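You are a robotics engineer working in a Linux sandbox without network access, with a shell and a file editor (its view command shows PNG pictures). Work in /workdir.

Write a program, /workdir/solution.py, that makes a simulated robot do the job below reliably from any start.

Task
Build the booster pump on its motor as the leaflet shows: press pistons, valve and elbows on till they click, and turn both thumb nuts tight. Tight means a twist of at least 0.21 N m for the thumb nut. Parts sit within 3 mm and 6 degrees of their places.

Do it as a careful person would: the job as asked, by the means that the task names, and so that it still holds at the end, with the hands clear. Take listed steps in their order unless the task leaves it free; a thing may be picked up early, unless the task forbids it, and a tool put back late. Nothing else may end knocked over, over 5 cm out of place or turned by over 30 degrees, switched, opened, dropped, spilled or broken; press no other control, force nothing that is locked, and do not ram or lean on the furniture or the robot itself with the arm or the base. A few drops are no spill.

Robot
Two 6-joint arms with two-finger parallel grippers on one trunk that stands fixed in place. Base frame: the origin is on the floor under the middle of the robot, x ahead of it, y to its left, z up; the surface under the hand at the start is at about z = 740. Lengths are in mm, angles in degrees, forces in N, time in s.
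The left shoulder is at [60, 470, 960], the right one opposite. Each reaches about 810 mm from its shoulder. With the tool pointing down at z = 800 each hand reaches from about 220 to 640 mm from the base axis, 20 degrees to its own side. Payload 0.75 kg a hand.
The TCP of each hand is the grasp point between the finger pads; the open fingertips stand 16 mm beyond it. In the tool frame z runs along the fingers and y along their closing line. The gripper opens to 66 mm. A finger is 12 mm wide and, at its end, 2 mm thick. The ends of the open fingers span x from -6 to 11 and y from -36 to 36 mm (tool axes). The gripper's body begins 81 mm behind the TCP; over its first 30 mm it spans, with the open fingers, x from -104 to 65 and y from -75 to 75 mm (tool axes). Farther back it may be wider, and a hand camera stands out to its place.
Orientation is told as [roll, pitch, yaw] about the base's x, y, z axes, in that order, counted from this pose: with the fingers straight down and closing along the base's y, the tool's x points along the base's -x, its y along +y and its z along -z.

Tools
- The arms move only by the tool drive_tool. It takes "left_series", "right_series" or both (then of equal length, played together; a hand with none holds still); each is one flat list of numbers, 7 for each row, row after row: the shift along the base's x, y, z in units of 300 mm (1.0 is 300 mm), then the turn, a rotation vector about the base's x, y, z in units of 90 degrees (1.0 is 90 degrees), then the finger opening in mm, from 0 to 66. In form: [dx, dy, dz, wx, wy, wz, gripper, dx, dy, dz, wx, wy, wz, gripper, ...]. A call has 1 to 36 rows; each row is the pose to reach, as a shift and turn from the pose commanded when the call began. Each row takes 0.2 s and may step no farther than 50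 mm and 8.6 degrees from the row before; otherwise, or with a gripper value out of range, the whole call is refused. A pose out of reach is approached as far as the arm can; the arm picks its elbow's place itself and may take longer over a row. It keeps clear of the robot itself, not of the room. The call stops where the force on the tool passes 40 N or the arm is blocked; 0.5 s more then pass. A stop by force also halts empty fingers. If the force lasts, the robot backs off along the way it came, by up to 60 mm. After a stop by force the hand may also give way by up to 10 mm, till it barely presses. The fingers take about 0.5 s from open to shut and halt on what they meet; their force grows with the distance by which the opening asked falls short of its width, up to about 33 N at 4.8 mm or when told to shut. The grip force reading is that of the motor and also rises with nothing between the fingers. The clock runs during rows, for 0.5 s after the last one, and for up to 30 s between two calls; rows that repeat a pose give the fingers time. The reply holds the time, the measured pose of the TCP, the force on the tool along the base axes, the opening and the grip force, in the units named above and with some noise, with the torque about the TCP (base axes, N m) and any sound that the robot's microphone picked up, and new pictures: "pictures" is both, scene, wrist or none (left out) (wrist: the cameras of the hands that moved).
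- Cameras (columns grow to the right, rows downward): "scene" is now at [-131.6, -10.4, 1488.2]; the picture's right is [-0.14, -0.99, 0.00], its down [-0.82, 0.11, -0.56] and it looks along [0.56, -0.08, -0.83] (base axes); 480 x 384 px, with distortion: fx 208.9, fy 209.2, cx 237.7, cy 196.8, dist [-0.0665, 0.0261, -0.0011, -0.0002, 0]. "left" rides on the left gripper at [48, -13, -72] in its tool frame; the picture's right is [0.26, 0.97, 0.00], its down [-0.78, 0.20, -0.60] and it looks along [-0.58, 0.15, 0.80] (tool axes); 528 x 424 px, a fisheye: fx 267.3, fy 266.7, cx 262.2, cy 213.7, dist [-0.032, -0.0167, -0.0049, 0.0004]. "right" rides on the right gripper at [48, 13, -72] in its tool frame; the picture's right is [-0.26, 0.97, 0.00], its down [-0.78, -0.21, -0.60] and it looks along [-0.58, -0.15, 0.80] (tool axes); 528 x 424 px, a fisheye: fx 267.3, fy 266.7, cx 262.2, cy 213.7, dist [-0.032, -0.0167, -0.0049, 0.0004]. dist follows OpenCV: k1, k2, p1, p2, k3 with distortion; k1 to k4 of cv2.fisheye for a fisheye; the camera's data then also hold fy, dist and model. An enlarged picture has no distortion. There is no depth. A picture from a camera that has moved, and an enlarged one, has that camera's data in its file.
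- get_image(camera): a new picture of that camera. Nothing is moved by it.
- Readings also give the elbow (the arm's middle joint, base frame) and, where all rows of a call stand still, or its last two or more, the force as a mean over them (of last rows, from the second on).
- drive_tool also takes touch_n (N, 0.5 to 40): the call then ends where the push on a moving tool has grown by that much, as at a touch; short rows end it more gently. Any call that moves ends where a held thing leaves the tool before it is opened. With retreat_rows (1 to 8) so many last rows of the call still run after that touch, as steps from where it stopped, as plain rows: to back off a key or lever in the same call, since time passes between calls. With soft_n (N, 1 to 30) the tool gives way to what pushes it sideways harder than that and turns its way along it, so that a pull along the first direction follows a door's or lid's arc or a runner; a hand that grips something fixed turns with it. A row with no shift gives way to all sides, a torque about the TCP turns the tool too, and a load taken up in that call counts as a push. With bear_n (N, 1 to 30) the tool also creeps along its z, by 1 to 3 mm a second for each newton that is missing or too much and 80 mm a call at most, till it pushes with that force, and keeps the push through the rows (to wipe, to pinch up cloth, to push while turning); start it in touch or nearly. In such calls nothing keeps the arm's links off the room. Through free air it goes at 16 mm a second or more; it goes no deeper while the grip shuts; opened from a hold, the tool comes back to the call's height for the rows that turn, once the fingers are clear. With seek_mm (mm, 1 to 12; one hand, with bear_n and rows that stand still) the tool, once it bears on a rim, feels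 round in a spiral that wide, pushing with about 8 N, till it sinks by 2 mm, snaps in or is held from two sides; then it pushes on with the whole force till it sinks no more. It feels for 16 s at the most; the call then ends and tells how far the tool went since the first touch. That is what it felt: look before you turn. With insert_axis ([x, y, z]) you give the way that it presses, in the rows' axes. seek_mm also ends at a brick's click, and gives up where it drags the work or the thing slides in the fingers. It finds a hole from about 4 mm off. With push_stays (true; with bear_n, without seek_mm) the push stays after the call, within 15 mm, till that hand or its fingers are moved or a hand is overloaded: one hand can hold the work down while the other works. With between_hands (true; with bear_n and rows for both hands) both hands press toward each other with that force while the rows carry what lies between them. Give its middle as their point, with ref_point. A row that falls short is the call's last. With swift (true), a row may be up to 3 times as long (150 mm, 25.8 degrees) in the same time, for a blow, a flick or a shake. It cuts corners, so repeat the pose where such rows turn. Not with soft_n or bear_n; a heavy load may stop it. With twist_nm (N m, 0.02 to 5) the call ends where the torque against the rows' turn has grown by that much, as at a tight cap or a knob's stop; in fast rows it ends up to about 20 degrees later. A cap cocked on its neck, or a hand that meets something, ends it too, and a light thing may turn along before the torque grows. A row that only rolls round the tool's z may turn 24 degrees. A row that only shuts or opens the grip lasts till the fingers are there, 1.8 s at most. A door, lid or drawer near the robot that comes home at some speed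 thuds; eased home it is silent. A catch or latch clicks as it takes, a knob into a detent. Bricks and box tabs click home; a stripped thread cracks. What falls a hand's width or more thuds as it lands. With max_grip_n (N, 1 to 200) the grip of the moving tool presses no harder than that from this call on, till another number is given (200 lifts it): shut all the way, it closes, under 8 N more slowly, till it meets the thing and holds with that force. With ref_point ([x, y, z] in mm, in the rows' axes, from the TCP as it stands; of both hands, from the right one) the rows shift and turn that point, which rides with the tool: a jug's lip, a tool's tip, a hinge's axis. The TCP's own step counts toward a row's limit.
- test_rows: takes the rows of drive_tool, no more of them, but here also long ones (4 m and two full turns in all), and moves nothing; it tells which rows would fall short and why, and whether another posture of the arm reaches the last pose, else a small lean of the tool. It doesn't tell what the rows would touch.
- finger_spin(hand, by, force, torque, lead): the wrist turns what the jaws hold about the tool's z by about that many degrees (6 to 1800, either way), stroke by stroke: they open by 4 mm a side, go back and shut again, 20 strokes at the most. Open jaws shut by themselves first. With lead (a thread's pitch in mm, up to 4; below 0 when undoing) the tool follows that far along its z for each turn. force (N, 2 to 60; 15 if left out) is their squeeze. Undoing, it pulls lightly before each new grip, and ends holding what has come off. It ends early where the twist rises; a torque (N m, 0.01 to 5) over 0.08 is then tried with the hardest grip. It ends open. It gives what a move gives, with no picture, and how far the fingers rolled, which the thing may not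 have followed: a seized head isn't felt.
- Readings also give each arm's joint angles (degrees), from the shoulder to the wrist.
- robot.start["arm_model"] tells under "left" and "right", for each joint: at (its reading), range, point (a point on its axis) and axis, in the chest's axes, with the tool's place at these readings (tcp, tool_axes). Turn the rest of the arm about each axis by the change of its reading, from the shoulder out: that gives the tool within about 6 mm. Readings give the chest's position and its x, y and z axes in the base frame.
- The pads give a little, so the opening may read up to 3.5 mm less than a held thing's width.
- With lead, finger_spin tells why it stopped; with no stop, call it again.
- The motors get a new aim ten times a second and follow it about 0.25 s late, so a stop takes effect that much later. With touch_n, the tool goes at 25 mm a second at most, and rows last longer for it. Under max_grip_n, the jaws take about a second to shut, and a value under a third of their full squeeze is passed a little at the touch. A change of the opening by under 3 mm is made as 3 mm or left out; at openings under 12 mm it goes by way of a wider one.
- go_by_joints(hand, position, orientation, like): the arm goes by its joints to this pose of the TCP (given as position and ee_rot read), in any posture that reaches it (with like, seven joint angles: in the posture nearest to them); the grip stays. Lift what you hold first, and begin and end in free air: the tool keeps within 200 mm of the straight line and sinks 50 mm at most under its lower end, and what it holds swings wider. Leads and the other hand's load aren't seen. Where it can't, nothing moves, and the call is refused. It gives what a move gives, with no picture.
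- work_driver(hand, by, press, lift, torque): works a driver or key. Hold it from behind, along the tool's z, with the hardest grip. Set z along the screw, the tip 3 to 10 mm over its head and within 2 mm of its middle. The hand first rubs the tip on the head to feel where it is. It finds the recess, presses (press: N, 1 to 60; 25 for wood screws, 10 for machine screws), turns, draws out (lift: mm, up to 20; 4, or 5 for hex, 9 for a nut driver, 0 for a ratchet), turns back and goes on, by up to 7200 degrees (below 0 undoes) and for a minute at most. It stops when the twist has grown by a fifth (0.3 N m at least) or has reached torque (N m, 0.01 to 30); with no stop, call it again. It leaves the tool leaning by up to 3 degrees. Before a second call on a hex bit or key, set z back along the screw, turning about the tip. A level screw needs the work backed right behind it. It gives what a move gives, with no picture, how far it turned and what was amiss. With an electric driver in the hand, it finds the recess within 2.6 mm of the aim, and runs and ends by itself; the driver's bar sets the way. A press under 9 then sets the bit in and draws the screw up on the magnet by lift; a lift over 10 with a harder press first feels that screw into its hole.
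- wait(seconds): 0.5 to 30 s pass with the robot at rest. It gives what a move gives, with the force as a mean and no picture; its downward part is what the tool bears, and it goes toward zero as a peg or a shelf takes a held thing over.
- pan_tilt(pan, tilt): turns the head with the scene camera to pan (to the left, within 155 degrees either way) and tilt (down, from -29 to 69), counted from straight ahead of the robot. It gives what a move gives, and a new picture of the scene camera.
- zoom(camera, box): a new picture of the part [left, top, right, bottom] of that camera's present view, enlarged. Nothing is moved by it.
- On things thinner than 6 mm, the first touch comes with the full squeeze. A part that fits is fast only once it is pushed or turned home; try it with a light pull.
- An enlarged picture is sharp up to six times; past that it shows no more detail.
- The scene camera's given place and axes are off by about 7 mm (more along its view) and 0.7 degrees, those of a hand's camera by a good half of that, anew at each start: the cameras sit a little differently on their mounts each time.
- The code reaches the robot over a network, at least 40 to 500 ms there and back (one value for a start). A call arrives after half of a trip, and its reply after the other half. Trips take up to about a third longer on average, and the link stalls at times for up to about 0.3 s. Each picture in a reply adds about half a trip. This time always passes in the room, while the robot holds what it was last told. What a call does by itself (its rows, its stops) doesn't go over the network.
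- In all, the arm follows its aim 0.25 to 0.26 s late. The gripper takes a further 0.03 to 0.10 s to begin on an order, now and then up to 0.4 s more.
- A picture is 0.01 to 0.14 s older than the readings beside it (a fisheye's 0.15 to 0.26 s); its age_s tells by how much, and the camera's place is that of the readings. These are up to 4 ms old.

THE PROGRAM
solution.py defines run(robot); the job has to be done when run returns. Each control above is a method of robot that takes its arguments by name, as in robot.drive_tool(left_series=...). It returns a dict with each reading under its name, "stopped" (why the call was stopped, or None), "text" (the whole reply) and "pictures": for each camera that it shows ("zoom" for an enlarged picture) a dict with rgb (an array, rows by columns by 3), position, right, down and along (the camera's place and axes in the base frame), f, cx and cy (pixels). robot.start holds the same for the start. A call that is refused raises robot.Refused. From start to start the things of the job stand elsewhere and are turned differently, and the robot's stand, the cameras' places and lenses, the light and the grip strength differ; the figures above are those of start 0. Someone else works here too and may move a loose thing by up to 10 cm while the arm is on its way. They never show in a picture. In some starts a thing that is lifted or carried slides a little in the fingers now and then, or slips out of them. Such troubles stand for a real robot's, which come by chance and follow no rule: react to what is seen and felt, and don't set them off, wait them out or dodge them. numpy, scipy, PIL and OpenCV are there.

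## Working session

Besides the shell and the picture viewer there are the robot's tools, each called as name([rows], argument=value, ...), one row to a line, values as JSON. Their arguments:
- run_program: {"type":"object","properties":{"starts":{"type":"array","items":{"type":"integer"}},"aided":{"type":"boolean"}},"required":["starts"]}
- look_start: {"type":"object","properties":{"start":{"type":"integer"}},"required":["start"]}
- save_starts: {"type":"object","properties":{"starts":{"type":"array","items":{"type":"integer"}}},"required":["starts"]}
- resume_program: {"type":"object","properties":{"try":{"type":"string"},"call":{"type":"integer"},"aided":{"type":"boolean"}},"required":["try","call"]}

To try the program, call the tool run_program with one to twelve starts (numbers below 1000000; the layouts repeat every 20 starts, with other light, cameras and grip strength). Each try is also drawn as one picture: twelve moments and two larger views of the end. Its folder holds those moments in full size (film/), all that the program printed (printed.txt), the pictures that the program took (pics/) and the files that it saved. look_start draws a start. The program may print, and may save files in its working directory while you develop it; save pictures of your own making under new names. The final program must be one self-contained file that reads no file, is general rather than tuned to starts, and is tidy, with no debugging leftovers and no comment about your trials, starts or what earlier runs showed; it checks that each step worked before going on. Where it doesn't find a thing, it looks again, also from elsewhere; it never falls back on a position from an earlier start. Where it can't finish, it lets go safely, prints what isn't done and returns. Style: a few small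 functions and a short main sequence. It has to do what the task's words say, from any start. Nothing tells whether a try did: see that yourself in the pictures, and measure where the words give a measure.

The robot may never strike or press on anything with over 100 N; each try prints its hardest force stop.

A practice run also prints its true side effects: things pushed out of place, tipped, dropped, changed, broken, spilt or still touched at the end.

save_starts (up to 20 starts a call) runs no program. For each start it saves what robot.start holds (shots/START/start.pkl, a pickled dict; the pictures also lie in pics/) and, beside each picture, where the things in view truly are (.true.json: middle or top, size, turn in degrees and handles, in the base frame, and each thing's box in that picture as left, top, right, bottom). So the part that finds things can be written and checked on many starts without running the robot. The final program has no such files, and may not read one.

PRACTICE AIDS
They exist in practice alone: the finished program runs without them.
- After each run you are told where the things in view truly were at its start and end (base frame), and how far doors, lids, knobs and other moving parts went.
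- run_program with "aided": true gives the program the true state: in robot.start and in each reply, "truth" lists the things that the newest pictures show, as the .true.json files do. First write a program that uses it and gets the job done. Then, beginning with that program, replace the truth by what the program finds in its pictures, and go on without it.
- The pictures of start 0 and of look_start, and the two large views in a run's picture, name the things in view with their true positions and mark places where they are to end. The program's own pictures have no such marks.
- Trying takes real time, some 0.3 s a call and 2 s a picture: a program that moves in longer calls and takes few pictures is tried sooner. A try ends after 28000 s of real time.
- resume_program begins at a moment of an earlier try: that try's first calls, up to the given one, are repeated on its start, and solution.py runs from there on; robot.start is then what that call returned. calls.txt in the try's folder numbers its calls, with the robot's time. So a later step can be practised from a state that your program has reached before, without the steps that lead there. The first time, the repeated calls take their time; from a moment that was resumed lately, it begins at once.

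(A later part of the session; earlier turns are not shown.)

View /tmp/a.png

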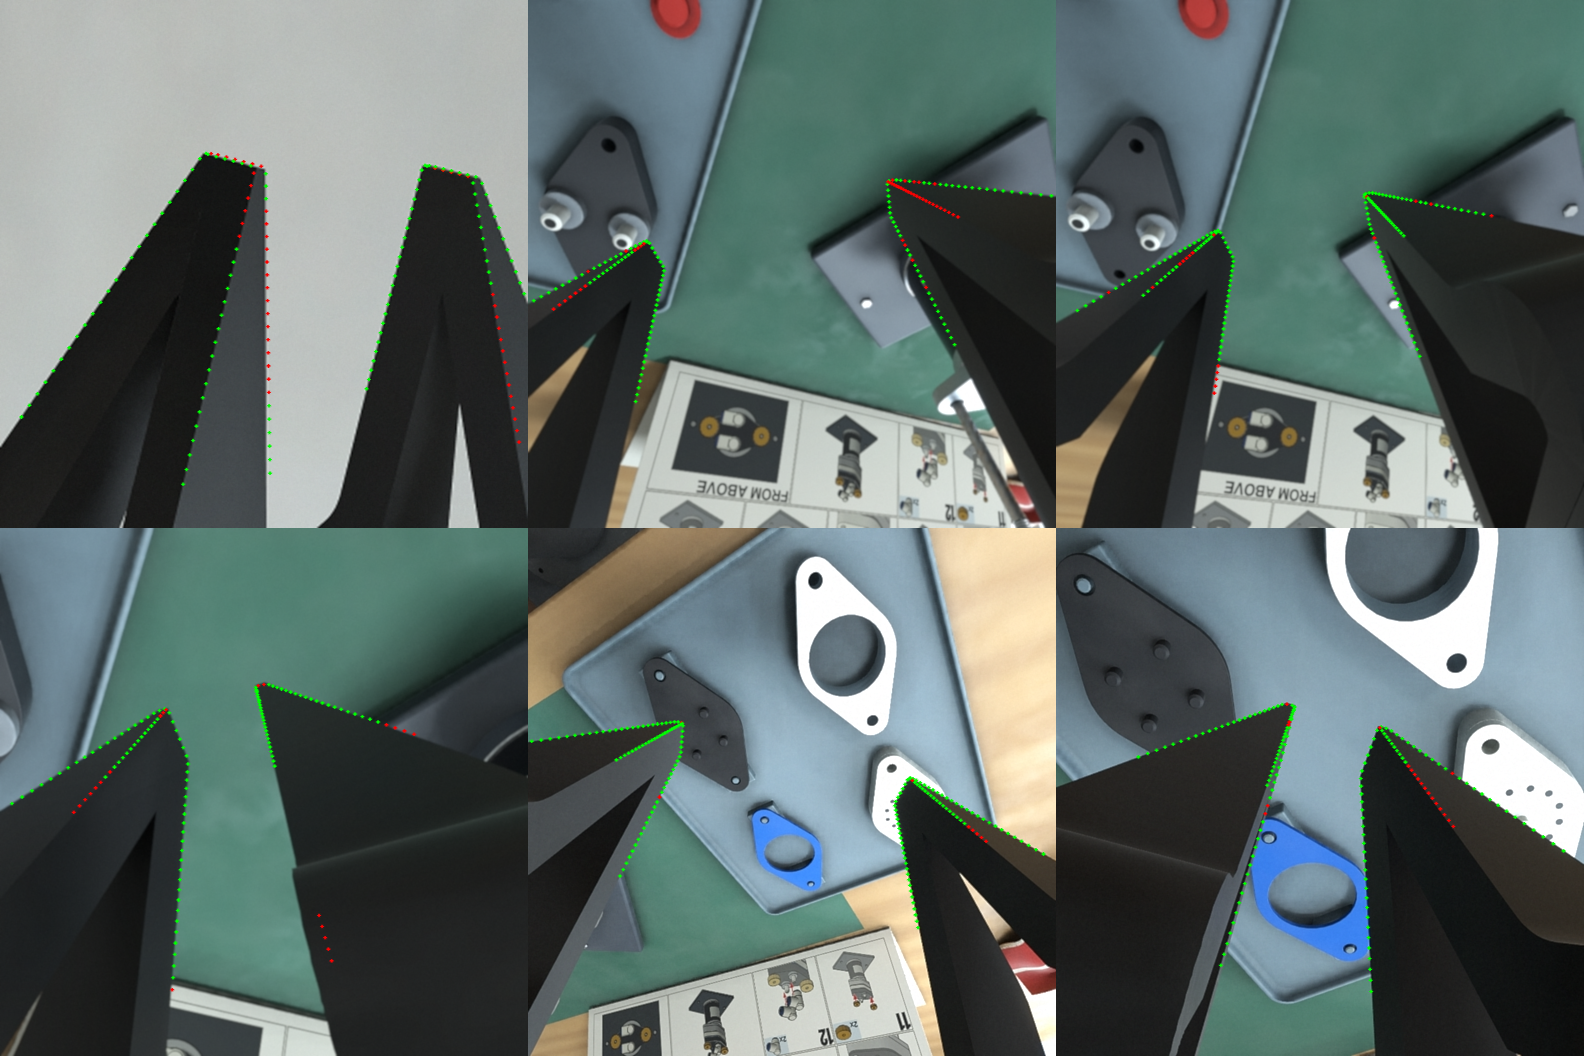

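```bash
cd /workdir && ls -la . src dev runs && cat src/a_geometry.py
```

```text
.:
total 44
drwxr-xr-x  8 agent agent 4096 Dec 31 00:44 .
drwxr-xr-x 22 root  root  4096 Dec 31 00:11 ..
drwxr-xr-x  2 agent agent 4096 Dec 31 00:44 dev
drwxr-xr-x  2 agent agent 4096 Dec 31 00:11 pics
drwxr-xr-x  6 agent agent 4096 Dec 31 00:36 runs
drwxr-xr-x 22 agent agent 4096 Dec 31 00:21 shots
-rw-r--r--  1 agent agent 4606 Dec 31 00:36 solution.py
drwxr-xr-x  2 agent agent 4096 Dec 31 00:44 src
drwxr-xr-x  3 agent agent 4096 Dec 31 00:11 start0

dev:
total 100
drwxr-xr-x 2 agent agent  4096 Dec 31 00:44 .
drwxr-xr-x 8 agent agent  4096 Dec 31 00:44 ..
-rw-r--r-- 1 agent agent   577 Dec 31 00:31 an1.py
-rw-r--r-- 1 agent agent  1010 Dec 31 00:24 base0.py
-rw-r--r-- 1 agent agent  2482 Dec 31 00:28 base1.py
-rw-r--r-- 1 agent agent   352 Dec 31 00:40 cal0.npy
-rw-r--r-- 1 agent agent 26788 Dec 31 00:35 fits4.pkl
-rw-r--r-- 1 agent agent  1200 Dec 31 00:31 kin0.py
-rw-r--r-- 1 agent agent  1542 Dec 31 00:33 m1.py
-rw-r--r-- 1 agent agent   580 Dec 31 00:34 m2.py
-rw-r--r-- 1 agent agent  1240 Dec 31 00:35 m3.py
-rw-r--r-- 1 agent agent  1107 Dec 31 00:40 m4.py
-rw-r--r-- 1 agent agent  3204 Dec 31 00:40 m5.py
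-rw-r--r-- 1 agent agent  1057 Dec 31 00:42 m6.py
-rw-r--r-- 1 agent agent  2324 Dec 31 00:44 m7.py
-rw-r--r-- 1 agent agent   563 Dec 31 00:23 mont.py
-rw-r--r-- 1 agent agent   348 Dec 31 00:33 motorD.pkl
-rw-r--r-- 1 agent agent  7453 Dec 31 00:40 vis0.py

runs:
total 24
drwxr-xr-x 6 agent agent 4096 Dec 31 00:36 .
drwxr-xr-x 8 agent agent 4096 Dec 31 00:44 ..
drwxr-xr-x 4 agent agent 4096 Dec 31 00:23 002_start0
drwxr-xr-x 4 agent agent 4096 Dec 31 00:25 003_start0
drwxr-xr-x 4 agent agent 4096 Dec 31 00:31 004_start0
drwxr-xr-x 4 agent agent 4096 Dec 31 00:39 005_start0

src:
total 24
drwxr-xr-x 2 agent agent 4096 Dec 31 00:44 .
drwxr-xr-x 8 agent agent 4096 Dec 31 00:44 ..
-rw-r--r-- 1 agent agent 6095 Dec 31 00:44 a_geometry.py
-rw-r--r-- 1 agent agent 4841 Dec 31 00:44 b_parts.py
"""Builds the booster pump on its motor in the order of the leaflet.

The parts are found by fitting their outlines to enlarged pictures. One Kalman filter holds
their poses together with the errors of the arms and the cameras. Lengths are in mm, angles
in degrees, forces in N.
"""
import itertools

import cv2
import numpy as np
from numpy.linalg import inv, norm, solve
from scipy.spatial import ConvexHull
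from scipy.spatial.transform import Rotation


class Trouble(Exception):
    """A step did not work."""


# ---------------------------------------------------------------- poses

def pose(rotation, position):
    T = np.eye(4)
    T[:3, :3], T[:3, 3] = rotation, position
    return T


def at(x=0, y=0, z=0, yaw=0):
    c, s = np.cos(np.radians(yaw)), np.sin(np.radians(yaw))
    return np.array([[c, -s, 0, x], [s, c, 0, y], [0, 0, 1, z], [0, 0, 0, 1.0]])


def pitched(angle):
    c, s = np.cos(np.radians(angle)), np.sin(np.radians(angle))
    return np.array([[c, 0, s, 0], [0, 1, 0, 0], [-s, 0, c, 0], [0, 0, 0, 1.0]])


def rolled(angle):
    c, s = np.cos(np.radians(angle)), np.sin(np.radians(angle))
    return np.array([[1, 0, 0, 0], [0, c, -s, 0], [0, s, c, 0], [0, 0, 0, 1.0]])


def twist(v):
    """The pose of a shift and a rotation vector."""
    return pose(cv2.Rodrigues(np.radians(np.array(v[3:], float)))[0], v[:3])


def untwist(T):
    return np.r_[T[:3, 3], Rotation.from_matrix(T[:3, :3]).as_rotvec(degrees=True)]


def moved(T, points):
    return np.asarray(points, float) @ T[:3, :3].T + T[:3, 3]


def yaw_of(T):
    return np.degrees(np.arctan2(T[1, 0] - T[0, 1], T[0, 0] + T[1, 1]))


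def tilt_of(T):
    return np.degrees(np.arccos(np.clip(T[2, 2], -1, 1)))


def wrap(angle, period=360):
    return (angle + period / 2) % period - period / 2


def compass(step):
    angles = np.radians(np.arange(0, 360, step))
    return np.c_[np.cos(angles), np.sin(angles)]


# ---------------------------------------------------------------- shapes

class Solid:
    """A convex solid, given by its planes, with points and directions along its edges."""
    planes = None
    points = tangents = np.zeros((0, 3))

    def edges(self, eye):
        return self.points, self.tangents

    def distance(self, points):
        return (points @ self.planes[:, :3].T + self.planes[:, 3]).max(-1)

    def hides(self, points, eye, margin):
        if self.planes is None:
            return np.zeros(len(points), bool)
        a = points @ self.planes[:, :3].T + self.planes[:, 3] - margin
        b = self.planes[:, :3] @ eye + self.planes[:, 3] - margin
        t = a / (a - b + 1e-12)
        return ~((a > 0) & (b > 0)).any(1) & (np.where(a > 0, t, 0).max(1) < np.where(b > 0, t, 1).min(1))


class Hull(Solid):
    """The hull of some corners; lines are the pairs of corners that show as edges."""

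    def __init__(self, corners, lines=()):
        self.skin = corners = np.array(corners, float)
        self.planes = np.unique(ConvexHull(corners).equations.round(6), axis=0)
        for i, j in lines:
            along = corners[j] - corners[i]
            count = int(np.ceil(norm(along) / 1.5))
            self.points = np.vstack([self.points, corners[i] + np.outer((np.arange(count) + .5) / count, along)])
            self.tangents = np.vstack([self.tangents, np.tile(along / norm(along), (count, 1))])


class Prism(Solid):
    """The hull of some discs (x, y, radius), drawn out from one height to another.

    shown names the edges to look for: t for the top rim, b for the bottom rim, s for the sides.
    """

    def __init__(self, discs, low, high, shown="tbs", place=np.eye(4), step=2.0):
        discs, rays, sides = np.array(discs, float), compass(2), compass(10)
        outer = discs[np.argmax(rays @ discs[:, :2].T + discs[:, 2], 1)]
        self.outline = outer[:, :2] + outer[:, 2:] * rays
        self.shown, self.place = shown, place
        self.heights = low + (high - low) * (lambda n: (np.arange(n) + .5) / n)(max(2, round((high - low) / step)))
        rim, along = self.along_rim(step)
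        levels = [z for letter, z in (("t", high), ("b", low)) if letter in shown]
        if levels:
            self.points = moved(place, np.vstack([np.c_[rim, np.full(len(rim), z)] for z in levels]))
            self.tangents = np.tile(np.c_[along, np.zeros(len(rim))], (len(levels), 1)) @ place[:3, :3].T
        levels = np.linspace(low, high, 2 + int((high - low) / 6))
        self.skin = moved(place, np.vstack([np.c_[rim, np.full(len(rim), z)] for z in levels]))
        if high > low:
            walls = np.c_[sides, np.zeros(len(sides)), -(self.outline @ sides.T).max(0)]
            self.planes = np.vstack([walls, [0, 0, 1, -high], [0, 0, -1, low]]) @ inv(place)

    def along_rim(self, step):
        loop = np.vstack([self.outline, self.outline[:1]])
        length = np.r_[0, np.cumsum(norm(np.diff(loop, axis=0), axis=1))]
        count = max(8, round(length[-1] / step))
        stations = (np.arange(count) + .5) * length[-1] / count
        before, rim, after = (np.stack([np.interp((stations + d) % length[-1], length, c) for c in loop.T], 1)
                              for d in (-.2, 0, .2))
        return rim, (after - before) / norm(after - before, axis=1)[:, None]

    def edges(self, eye):
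        if "s" not in self.shown:
            return self.points, self.tangents
        rays = self.outline - moved(inv(self.place), eye)[:2]
        ahead = rays.mean(0)
        bearing = np.arctan2(rays @ [-ahead[1], ahead[0]], rays @ ahead)
        sides = [[*self.outline[i], z] for i in (bearing.argmin(), bearing.argmax()) for z in self.heights]
        return (np.vstack([self.points, moved(self.place, sides)]),
                np.vstack([self.tangents, np.tile(self.place[:3, 2], (len(sides), 1))]))


def rod(radius, low, high, shown="tbs", x=0, y=0, **more):
    return Prism([(x, y, radius)], low, high, shown, **{"step": 1.2 if radius < 15 else 2.0, **more})


def ring(radius, z, x=0, y=0):
    return rod(radius, z, z, "t", x, y)


def box(xs, ys, zs):
    return Hull(list(itertools.product(xs, ys, zs)))
```

```bash
cd /workdir && cat src/b_parts.py && cat dev/vis0.py
```

```text
# ---------------------------------------------------------------- the parts and the gripper

TABLE_Z, TRAY_DEPTH, STAND_HEIGHT = 740, 4, 12
FLANGE_Z = TABLE_Z + 111.4
STUDS, STUD_TIP = (-42, 42), 73.5
OVAL = [(0, 0, 28)] + [(x, 0, 10) for x in STUDS]
PEGS = [(10.6 * x, 10.6 * y) for x in (-1, 1) for y in (-1, 1)]
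SPIGOTS = (-17, 17)
SIDEWAYS = at(z=23.4) @ pitched(90)


def plate(height, shown="tb"):
    return [Prism(OVAL, 0, height, shown)] + [ring(3.6, height, x) for x in STUDS]


class Kind:
    """What is known of a sort of part. Its origin is the middle of its underside.

    period: the turn after which it is the same again (0: round)
    paint: pairs of a colour and the points that have it
    width, grip_z, squeeze: where and how hard it is held
    """

    def __init__(self, name, solids, period, paint, width=56, grip_z=0, squeeze=200, rests=TRAY_DEPTH):
        self.name, self.solids, self.period, self.paint = name, solids, period, paint
        self.width, self.grip_z, self.squeeze, self.rests = width, grip_z, squeeze, rests
        self.skin = np.vstack([s.skin for s in solids if s.planes is not None])
        self.radius = norm(self.skin[:, :2], axis=1).max()
        self.height = self.skin[:, 2].max()


def spots(radius, z, x=0, y=0):
    return np.c_[compass(45) * radius + [x, y], np.full(8, z)]


def lobes(z):
    return np.vstack([spots(4, z, 31), spots(4, z, -31)])


MOTOR = Kind("motor", [
    Prism(OVAL, -7.8, 0, "tb"), rod(35, -16.2, -8.5, "tb"), rod(33.4, -94.3, -16.2, "s", step=4),
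    Prism([(78 * x, 58.7 * y, 1) for x in (-1, 1) for y in (-1, 1)], -111, -101.4, "t", step=5),
    rod(3.9, 0, 10, "bs"), ring(2.9, 10.7),
    *(s for x in STUDS for s in (rod(2.75, 0, 57, "s", x, step=2), rod(3, 57, STUD_TIP - 1, "s", x),
                                 ring(2, STUD_TIP, x), ring(3.65, 0, x), rod(3.8, -101, -98, "t", x * 1.567)))],
    180, [("pale", lobes(0)), ("dark", spots(50, -101))], rests=FLANGE_Z - TABLE_Z)
BEARING = Kind("cam bearing", [rod(12, 0, 11.3, "bs"), *(ring(r, 11.7) for r in (11.4, 10.16, 7.22, 4.27))],
               0, [("grey", spots(6, 12))], width=24, grip_z=6.5)
WOBBLE = Kind("wobble plate", [rod(20.5, 0, 15.7), *(ring(r, 15.9, x * 1.045, y * 1.045) for x, y in PEGS for r in (2, 4.1))],
              90, [("orange", spots(9, 16))], width=41, grip_z=8)
HOUSING = Kind("drive housing", [*plate(19.6), ring(21.85, 19.6)], 180, [("pale", lobes(20))], grip_z=11)
DIAPHRAGM = Kind("diaphragm", [*plate(3, "t"), *(rod(2.6, 3, 8.5, "tbs", x, y) for x, y in PEGS)],
                 180, [("dark", lobes(3)), ("dark", spots(17, 3))], grip_z=.5, squeeze=12, rests=STAND_HEIGHT)
PISTON = Kind("piston", [rod(7, 0, 9.2, "bs"), ring(6.4, 9.8)], 0, [("yellow", spots(3.5, 10))], width=14, grip_z=5.5)
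VALVE_PLATE = Kind("valve plate", [*plate(15), rod(2.9, 15, 20, "bs"), *(ring(1.5, 15, x, y) for x, y in 17 * compass(30))],
                   180, [("pale", lobes(15)), ("pale", spots(11, 15))], grip_z=8)
VALVE = Kind("outlet valve", [rod(10.8, 0, 1.4, "t"), rod(6.1, 1.4, 11.3, "ts")], 0, [("red", spots(3.5, 11))],
             width=12.2, grip_z=7)
GASKET = Kind("head gasket", [*plate(2, "t"), ring(21.8, 2)], 180, [("blue", lobes(2))],
              grip_z=0, squeeze=10, rests=STAND_HEIGHT)
HEAD = Kind("pump head", [*plate(17.8), *(s for y in SPIGOTS for s in (
    rod(10.6, 17.8, 23.3, "t", 0, y), rod(4.75, 23.3, 35.5, "bs", 0, y), ring(2.6, 37, 0, y)))],
    180, [("dark", lobes(18)), ("pale", np.vstack([spots(7.5, 23, 0, y) for y in SPIGOTS]))], grip_z=10)
NUT = Kind("thumb nut", [rod(14.1, 4, 14, "tbs"), rod(6, 0, 4, ""), ring(3.25, 14)], 0, [("yellow", spots(9, 14))],
           width=28.4, grip_z=9)
ELBOW = Kind("elbow", [rod(9.7, 0, 33, "bs"), ring(8.8, 34), rod(9.7, 8, 26.3, "ts", place=SIDEWAYS),
                       rod(8.1, 26.3, 29.3, "t", place=SIDEWAYS)],
             360, [("pale", np.vstack([spots(4, 34), spots(3, 33, 17)]))], width=19.4, grip_z=20)

TIP = at(3.3, 0, 16.3)
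FINGER = [(-4.75, -.3, 0), (4.75, -.3, 0), (4.75, 1.3, 0), (-4.75, 1.3, 0),
          (-19.3, 3.3, -36), (12.2, 3.3, -36), (12.2, 18, -36), (-19.3, 18, -36)]
FINGER_BASE = [(x, y, z) for x in (-33, 22) for y, z in ((6, -72), (29, -72), (7, -96), (28, -96))]
PALM = [box((-35, 28), (-76, 76), (-130, -85)), box((-120, -35), (-24, 24), (-160, -98)),
        box((28, 62), (-26, 26), (-110, -84)), box((-42, 30), (-32, 32), (-230, -130))]


def gripper(opening):
    """The gripper's solids; its origin is the middle between the fingertips."""
    lines = [(0, 1), (1, 2), (2, 3), (0, 4), (1, 5), (2, 6), (3, 7)]
    solids = []
    for side in (-1, 1):
        tip, base = ((np.array(c) + [0, opening / 2, 0]) * [1, side, 1] for c in (FINGER, FINGER_BASE))
        solids += [Hull(tip, lines), Hull(np.vstack([tip[4:], base]))]
    return solids + PALM


import numpy as np,cv2,pickle
from scipy.spatial.transform import Rotation as Rot
from scipy.linalg import inv
np.set_printoptions(precision=2,suppress=True,linewidth=200)
R0=np.diag([-1.,1,-1])
def rot(rpy): return Rot.from_euler('xyz',rpy,degrees=True).as_matrix()@R0
def pose(R,p):
    T=np.eye(4);T[:3,:3]=R;T[:3,3]=p;return T
def twist(v): return pose(Rot.from_rotvec(v[3:],degrees=True).as_matrix(),v[:3])
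def untwist(T): return np.r_[T[:3,3],Rot.from_matrix(T[:3,:3]).as_rotvec(degrees=True)]
def flat(x,y,z,yaw=0): return twist(np.array([x,y,z,0,0,yaw],float))
def app(T,P): return P@T[:3,:3].T+T[:3,3]
def camT(c): return pose(Rot.from_matrix(np.array([c['right'],c['down'],c['along']]).T).as_matrix(),c['position'])
A=np.radians(np.arange(0,360,1.0));U=np.c_[np.cos(A),np.sin(A)]
def outline(discs,n):
    d=np.array(discs,float);k=np.argmax(U@d[:,:2].T+d[:,2],1)
    P=d[k,:2]+d[k,2:]*U;P=np.vstack([P,P[:1]])
    s=np.r_[0,np.cumsum(np.linalg.norm(np.diff(P,axis=0),axis=1))]
    at=lambda t:np.c_[np.interp(t%s[-1],s,P[:,0]),np.interp(t%s[-1],s,P[:,1])]
    t=(np.arange(n)+.5)*s[-1]/n;d=at(t+.2)-at(t-.2)
    return P[:-1],at(t),d/np.linalg.norm(d,axis=1)[:,None]
class Solid:
    def __init__(s,discs,z0,z1,n=40,edges='tbs',T=np.eye(4),solid=True,ns=None):
        s.hull,s.P,s.t=outline(discs,n);s.z0,s.z1,s.edges,s.T,s.solid=z0,z1,edges,T,solid
        s.N=np.vstack([np.c_[U[::8],np.zeros(45)],[[0,0,1],[0,0,-1]]]);s.d=np.r_[(s.hull@U[::8].T).max(0),z1,-z0]
        s.ns=ns or 8
    def points(s,eye):
        e=app(inv(s.T),eye);P=[];t=[]
        for k,z in (('t',s.z1),('b',s.z0)):
            if k in s.edges: P.append(np.c_[s.P,np.full(len(s.P),z)]);t.append(np.c_[s.t,np.zeros(len(s.P))])
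        if 's' in s.edges:
            c=s.hull.mean(0)-e[:2];v=s.hull-e[:2];a=np.arctan2(c[0]*v[:,1]-c[1]*v[:,0],v@c)
            z=s.z0+(s.z1-s.z0)*(np.arange(s.ns)+.5)/s.ns
            for i,sg in ((a.argmin(),1),(a.argmax(),-1)):
                P.append(np.c_[np.tile(s.hull[i],(s.ns,1)),z]);t.append(np.tile([0,0,sg],(s.ns,1)))
        if not P: return np.zeros((0,3)),np.zeros((0,3))
        return app(s.T,np.vstack(P)),np.vstack(t)@s.T[:3,:3].T
    def hides(s,P,eye,eps=.25):
        if not s.solid: return np.zeros(len(P),bool)
        Ti=inv(s.T);a=app(Ti,P)@s.N.T-s.d+eps;b=app(Ti,eye)@s.N.T-s.d+eps
        t=a/(a-b+1e-12)
        return ~((a>0)&(b>0)).any(1)&(np.where(a>0,t,0).max(1)<np.where(b>0,t,1).min(1))
def ring(x,y,r,z,n=24): return Solid([(x,y,r)],z,z,n,'t',solid=False)
def points(model,eye):
    L=[s.points(eye) for s in model]
    return np.vstack([l[0] for l in L]),np.vstack([l[1] for l in L]),np.concatenate([np.full(len(l[0]),i) for i,l in enumerate(L)])
def visible(model,P,eye):
    v=np.ones(len(P),bool)
    for s in model: v&=~s.hides(P,eye)
    return v
class Pic:
    def __init__(s,p):
        s.rgb=p['rgb'];s.f=p['f'];s.c=np.array([p['cx'],p['cy']]);s.T=camT(p)
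        s.img=cv2.GaussianBlur(s.rgb.astype(np.float32),(0,0),.7)
    def px(s,Pc): return Pc[:,:2]/Pc[:,2:]*s.f+s.c
    def inside(s,uv): return (uv>3).all(1)&(uv<np.array(s.rgb.shape[1::-1])-4).all(1)
    def edge(s,uv,n,R):
        k=np.arange(-R-1.5,R+1.6,.5);t=n[:,::-1]*[1,-1];pr=0
        for o in (-1,0,1):
            g=(uv[:,None]+k[None,:,None]*n[:,None]+o*t[:,None]).astype(np.float32)
            pr=pr+cv2.remap(s.img,g[...,0],g[...,1],cv2.INTER_CUBIC,borderMode=cv2.BORDER_REPLICATE)/3
        g=np.linalg.norm(pr[:,2:]-pr[:,:-2],axis=2);k=k[2:-2]
        a,b,c=g[:,:-2],g[:,1:-1],g[:,2:]
        sc=np.where((b>=a)&(b>c)&(b>3),np.sqrt(b),0)*np.exp(-(k/R)**2*1.5)
        i=sc.argmax(1);r=np.arange(len(i));a,b,c=a[r,i],b[r,i],c[r,i]
        return k[i]+.25*(a-c)/np.minimum(a-2*b+c,-1e-6),np.where(sc[r,i]>0,b,0)
def normals(pic,Pc,tc):
    uv=pic.px(Pc);d=pic.px(Pc+.05*tc)-uv;d/=np.linalg.norm(d,axis=1)[:,None]+1e-12
    return uv,d[:,::-1]*[1,-1]
def match(pic,model,T,R):
    eye=inv(T)[:3,3];P,t,k=points(model,eye);Pc=app(T,P);uv,n=normals(pic,Pc,t@T[:3,:3].T)
    v=np.flatnonzero(visible(model,P,eye)&pic.inside(uv)&(Pc[:,2]>10))
    d,g=pic.edge(uv[v],n[v],R)
    return v,P[v],uv[v]+d[:,None]*n[v],n[v],d,g,k[v]
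def fit(pic,model,T,Rs=(14,14,10,8,6,4,3,3,2,2),prior=np.array([20,20,20,3,3,3.])):
    T0=T
    for R in Rs:
        v,P,q,n,d,g,k=match(pic,model,T,R)
        for it in range(4):
            r=lambda T:((pic.px(app(T,P))-q)*n).sum(1)
            r0=r(T);J=np.array([(r(T@twist(e*1e-3))-r0)*1e3 for e in np.eye(6)]).T
            w=(g>0)*np.minimum(g/15,1)/(1+(r0/(R*.25))**2)**2
            x=-np.linalg.solve(J.T*w@J+np.diag(prior**-2.),J.T@(w*r0)+untwist(inv(T0)@T)/prior**2);T=T@twist(x)
    return T,np.mean((g>0)&(abs(r0)<1))
def shift(pic,model,T,R=60):
    eye=inv(T)[:3,3];P,t,k=points(model,eye);Pc=app(T,P);uv,n=normals(pic,Pc,t@T[:3,:3].T)
    v=visible(model,P,eye)&pic.inside(uv);uv=uv[v];n=n[v]
    im=cv2.GaussianBlur(pic.img,(0,0),1.5);gx,gy=cv2.Sobel(im,-1,1,0)/8,cv2.Sobel(im,-1,0,1)/8
    b=(np.round(np.arctan2(n[:,1],n[:,0])/np.pi*8)%8).astype(int);S=0
    for i in range(8):
        a=i*np.pi/8;g=np.linalg.norm(gx*np.cos(a)+gy*np.sin(a),axis=2);h=np.linalg.norm(-gx*np.sin(a)+gy*np.cos(a),axis=2)
        g=cv2.GaussianBlur(np.clip((g-h)/8,0,1).astype(np.float32),(0,0),2);g=np.pad(g,R)
        for x,y in uv[b==i].round().astype(int): S=S+g[y:y+2*R+1,x:x+2*R+1]
    y,x=np.unravel_index(S.argmax(),S.shape);z=Pc[:,2].mean()
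    return flat((x-R)*z/pic.f,(y-R)*z/pic.f,0)@T
def draw(pic,model,T,sc=2,R=3):
    im=cv2.resize(pic.rgb,None,fx=sc,fy=sc,interpolation=cv2.INTER_CUBIC)
    v,P,q,n,d,g,k=match(pic,model,T,R);uv=pic.px(app(T,P))
    for u,ok in zip(uv,(g>0)&(abs(d)<1)): cv2.circle(im,tuple((((u+.5)*sc-.5)*16).astype(int).tolist()),int(16*1.2),(0,255,0) if ok else (255,0,0),-1,cv2.LINE_AA,4)
    return im
def save(name,ims,cols):
    h=max(i.shape[0] for i in ims);w=max(i.shape[1] for i in ims);M=np.zeros((h*((len(ims)+cols-1)//cols),w*cols,3),np.uint8)
    for k,i in enumerate(ims): M[k//cols*h:k//cols*h+i.shape[0],k%cols*w:k%cols*w+i.shape[1]]=i
    cv2.imwrite(name,M[...,::-1])
def bundle(pics,Ts,make,D,free,R=3,iters=4):
    D=dict(D);Ts=list(Ts)
    for it in range(iters):
        m=make(D);ms=[make({**D,k:D[k]+1e-2}) for k in free];H=np.eye(len(free))*.05;b=np.zeros(len(free))
        for i,pic in enumerate(pics):
            T,_=fit(pic,m,Ts[i],Rs=(R,R));Ts[i]=T
            v,P,q,n,d,g,k=match(pic,m,T,R);eye=inv(T)[:3,3]
            r=lambda T,P:((pic.px(app(T,P))-q)*n).sum(1)
            r0=r(T,P);w=(g>0)*np.minimum(g/15,1)/(1+(r0/(R*.3))**2)**2
            J=np.array([(r(T@twist(e*1e-3),P)-r0)*1e3 for e in np.eye(6)]).T
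            K=np.array([(r(T,points(mm,eye)[0][v])-r0)*1e2 for mm in ms]).T
            S=np.linalg.solve(J.T*w@J+np.diag(fit.__defaults__[1]**-2.),J.T*w);K=K-J@(S@K);r0=r0-J@(S@r0)
            H+=K.T*w@K;b+=K.T@(w*r0)
        for k,x in zip(free,-np.linalg.solve(H,b)): D[k]+=float(np.clip(x,-2,2))
    return D,Ts
def multi(pic,m,T,n=12,sd=np.array([3,3,3,1.5,1.5,1.5]),pivot=(0,0,0),seed=0,**kw):
    rng=np.random.default_rng(seed);best=(T,-1);Pv=flat(*pivot)
    for i in range(n):
        T1=(T if best[1]<.5 else best[0])@Pv@twist(rng.normal(size=6)*sd*(i>0))@inv(Pv)
        r=fit(pic,m,shift(pic,m,T1),**kw)
        if r[1]>best[1]: best=r
    return best
import json
from PIL import Image
def load(f):
    p=json.load(open(f+'.json'));p['rgb']=np.array(Image.open(f+'.png').convert('RGB'));return Pic(p)
```

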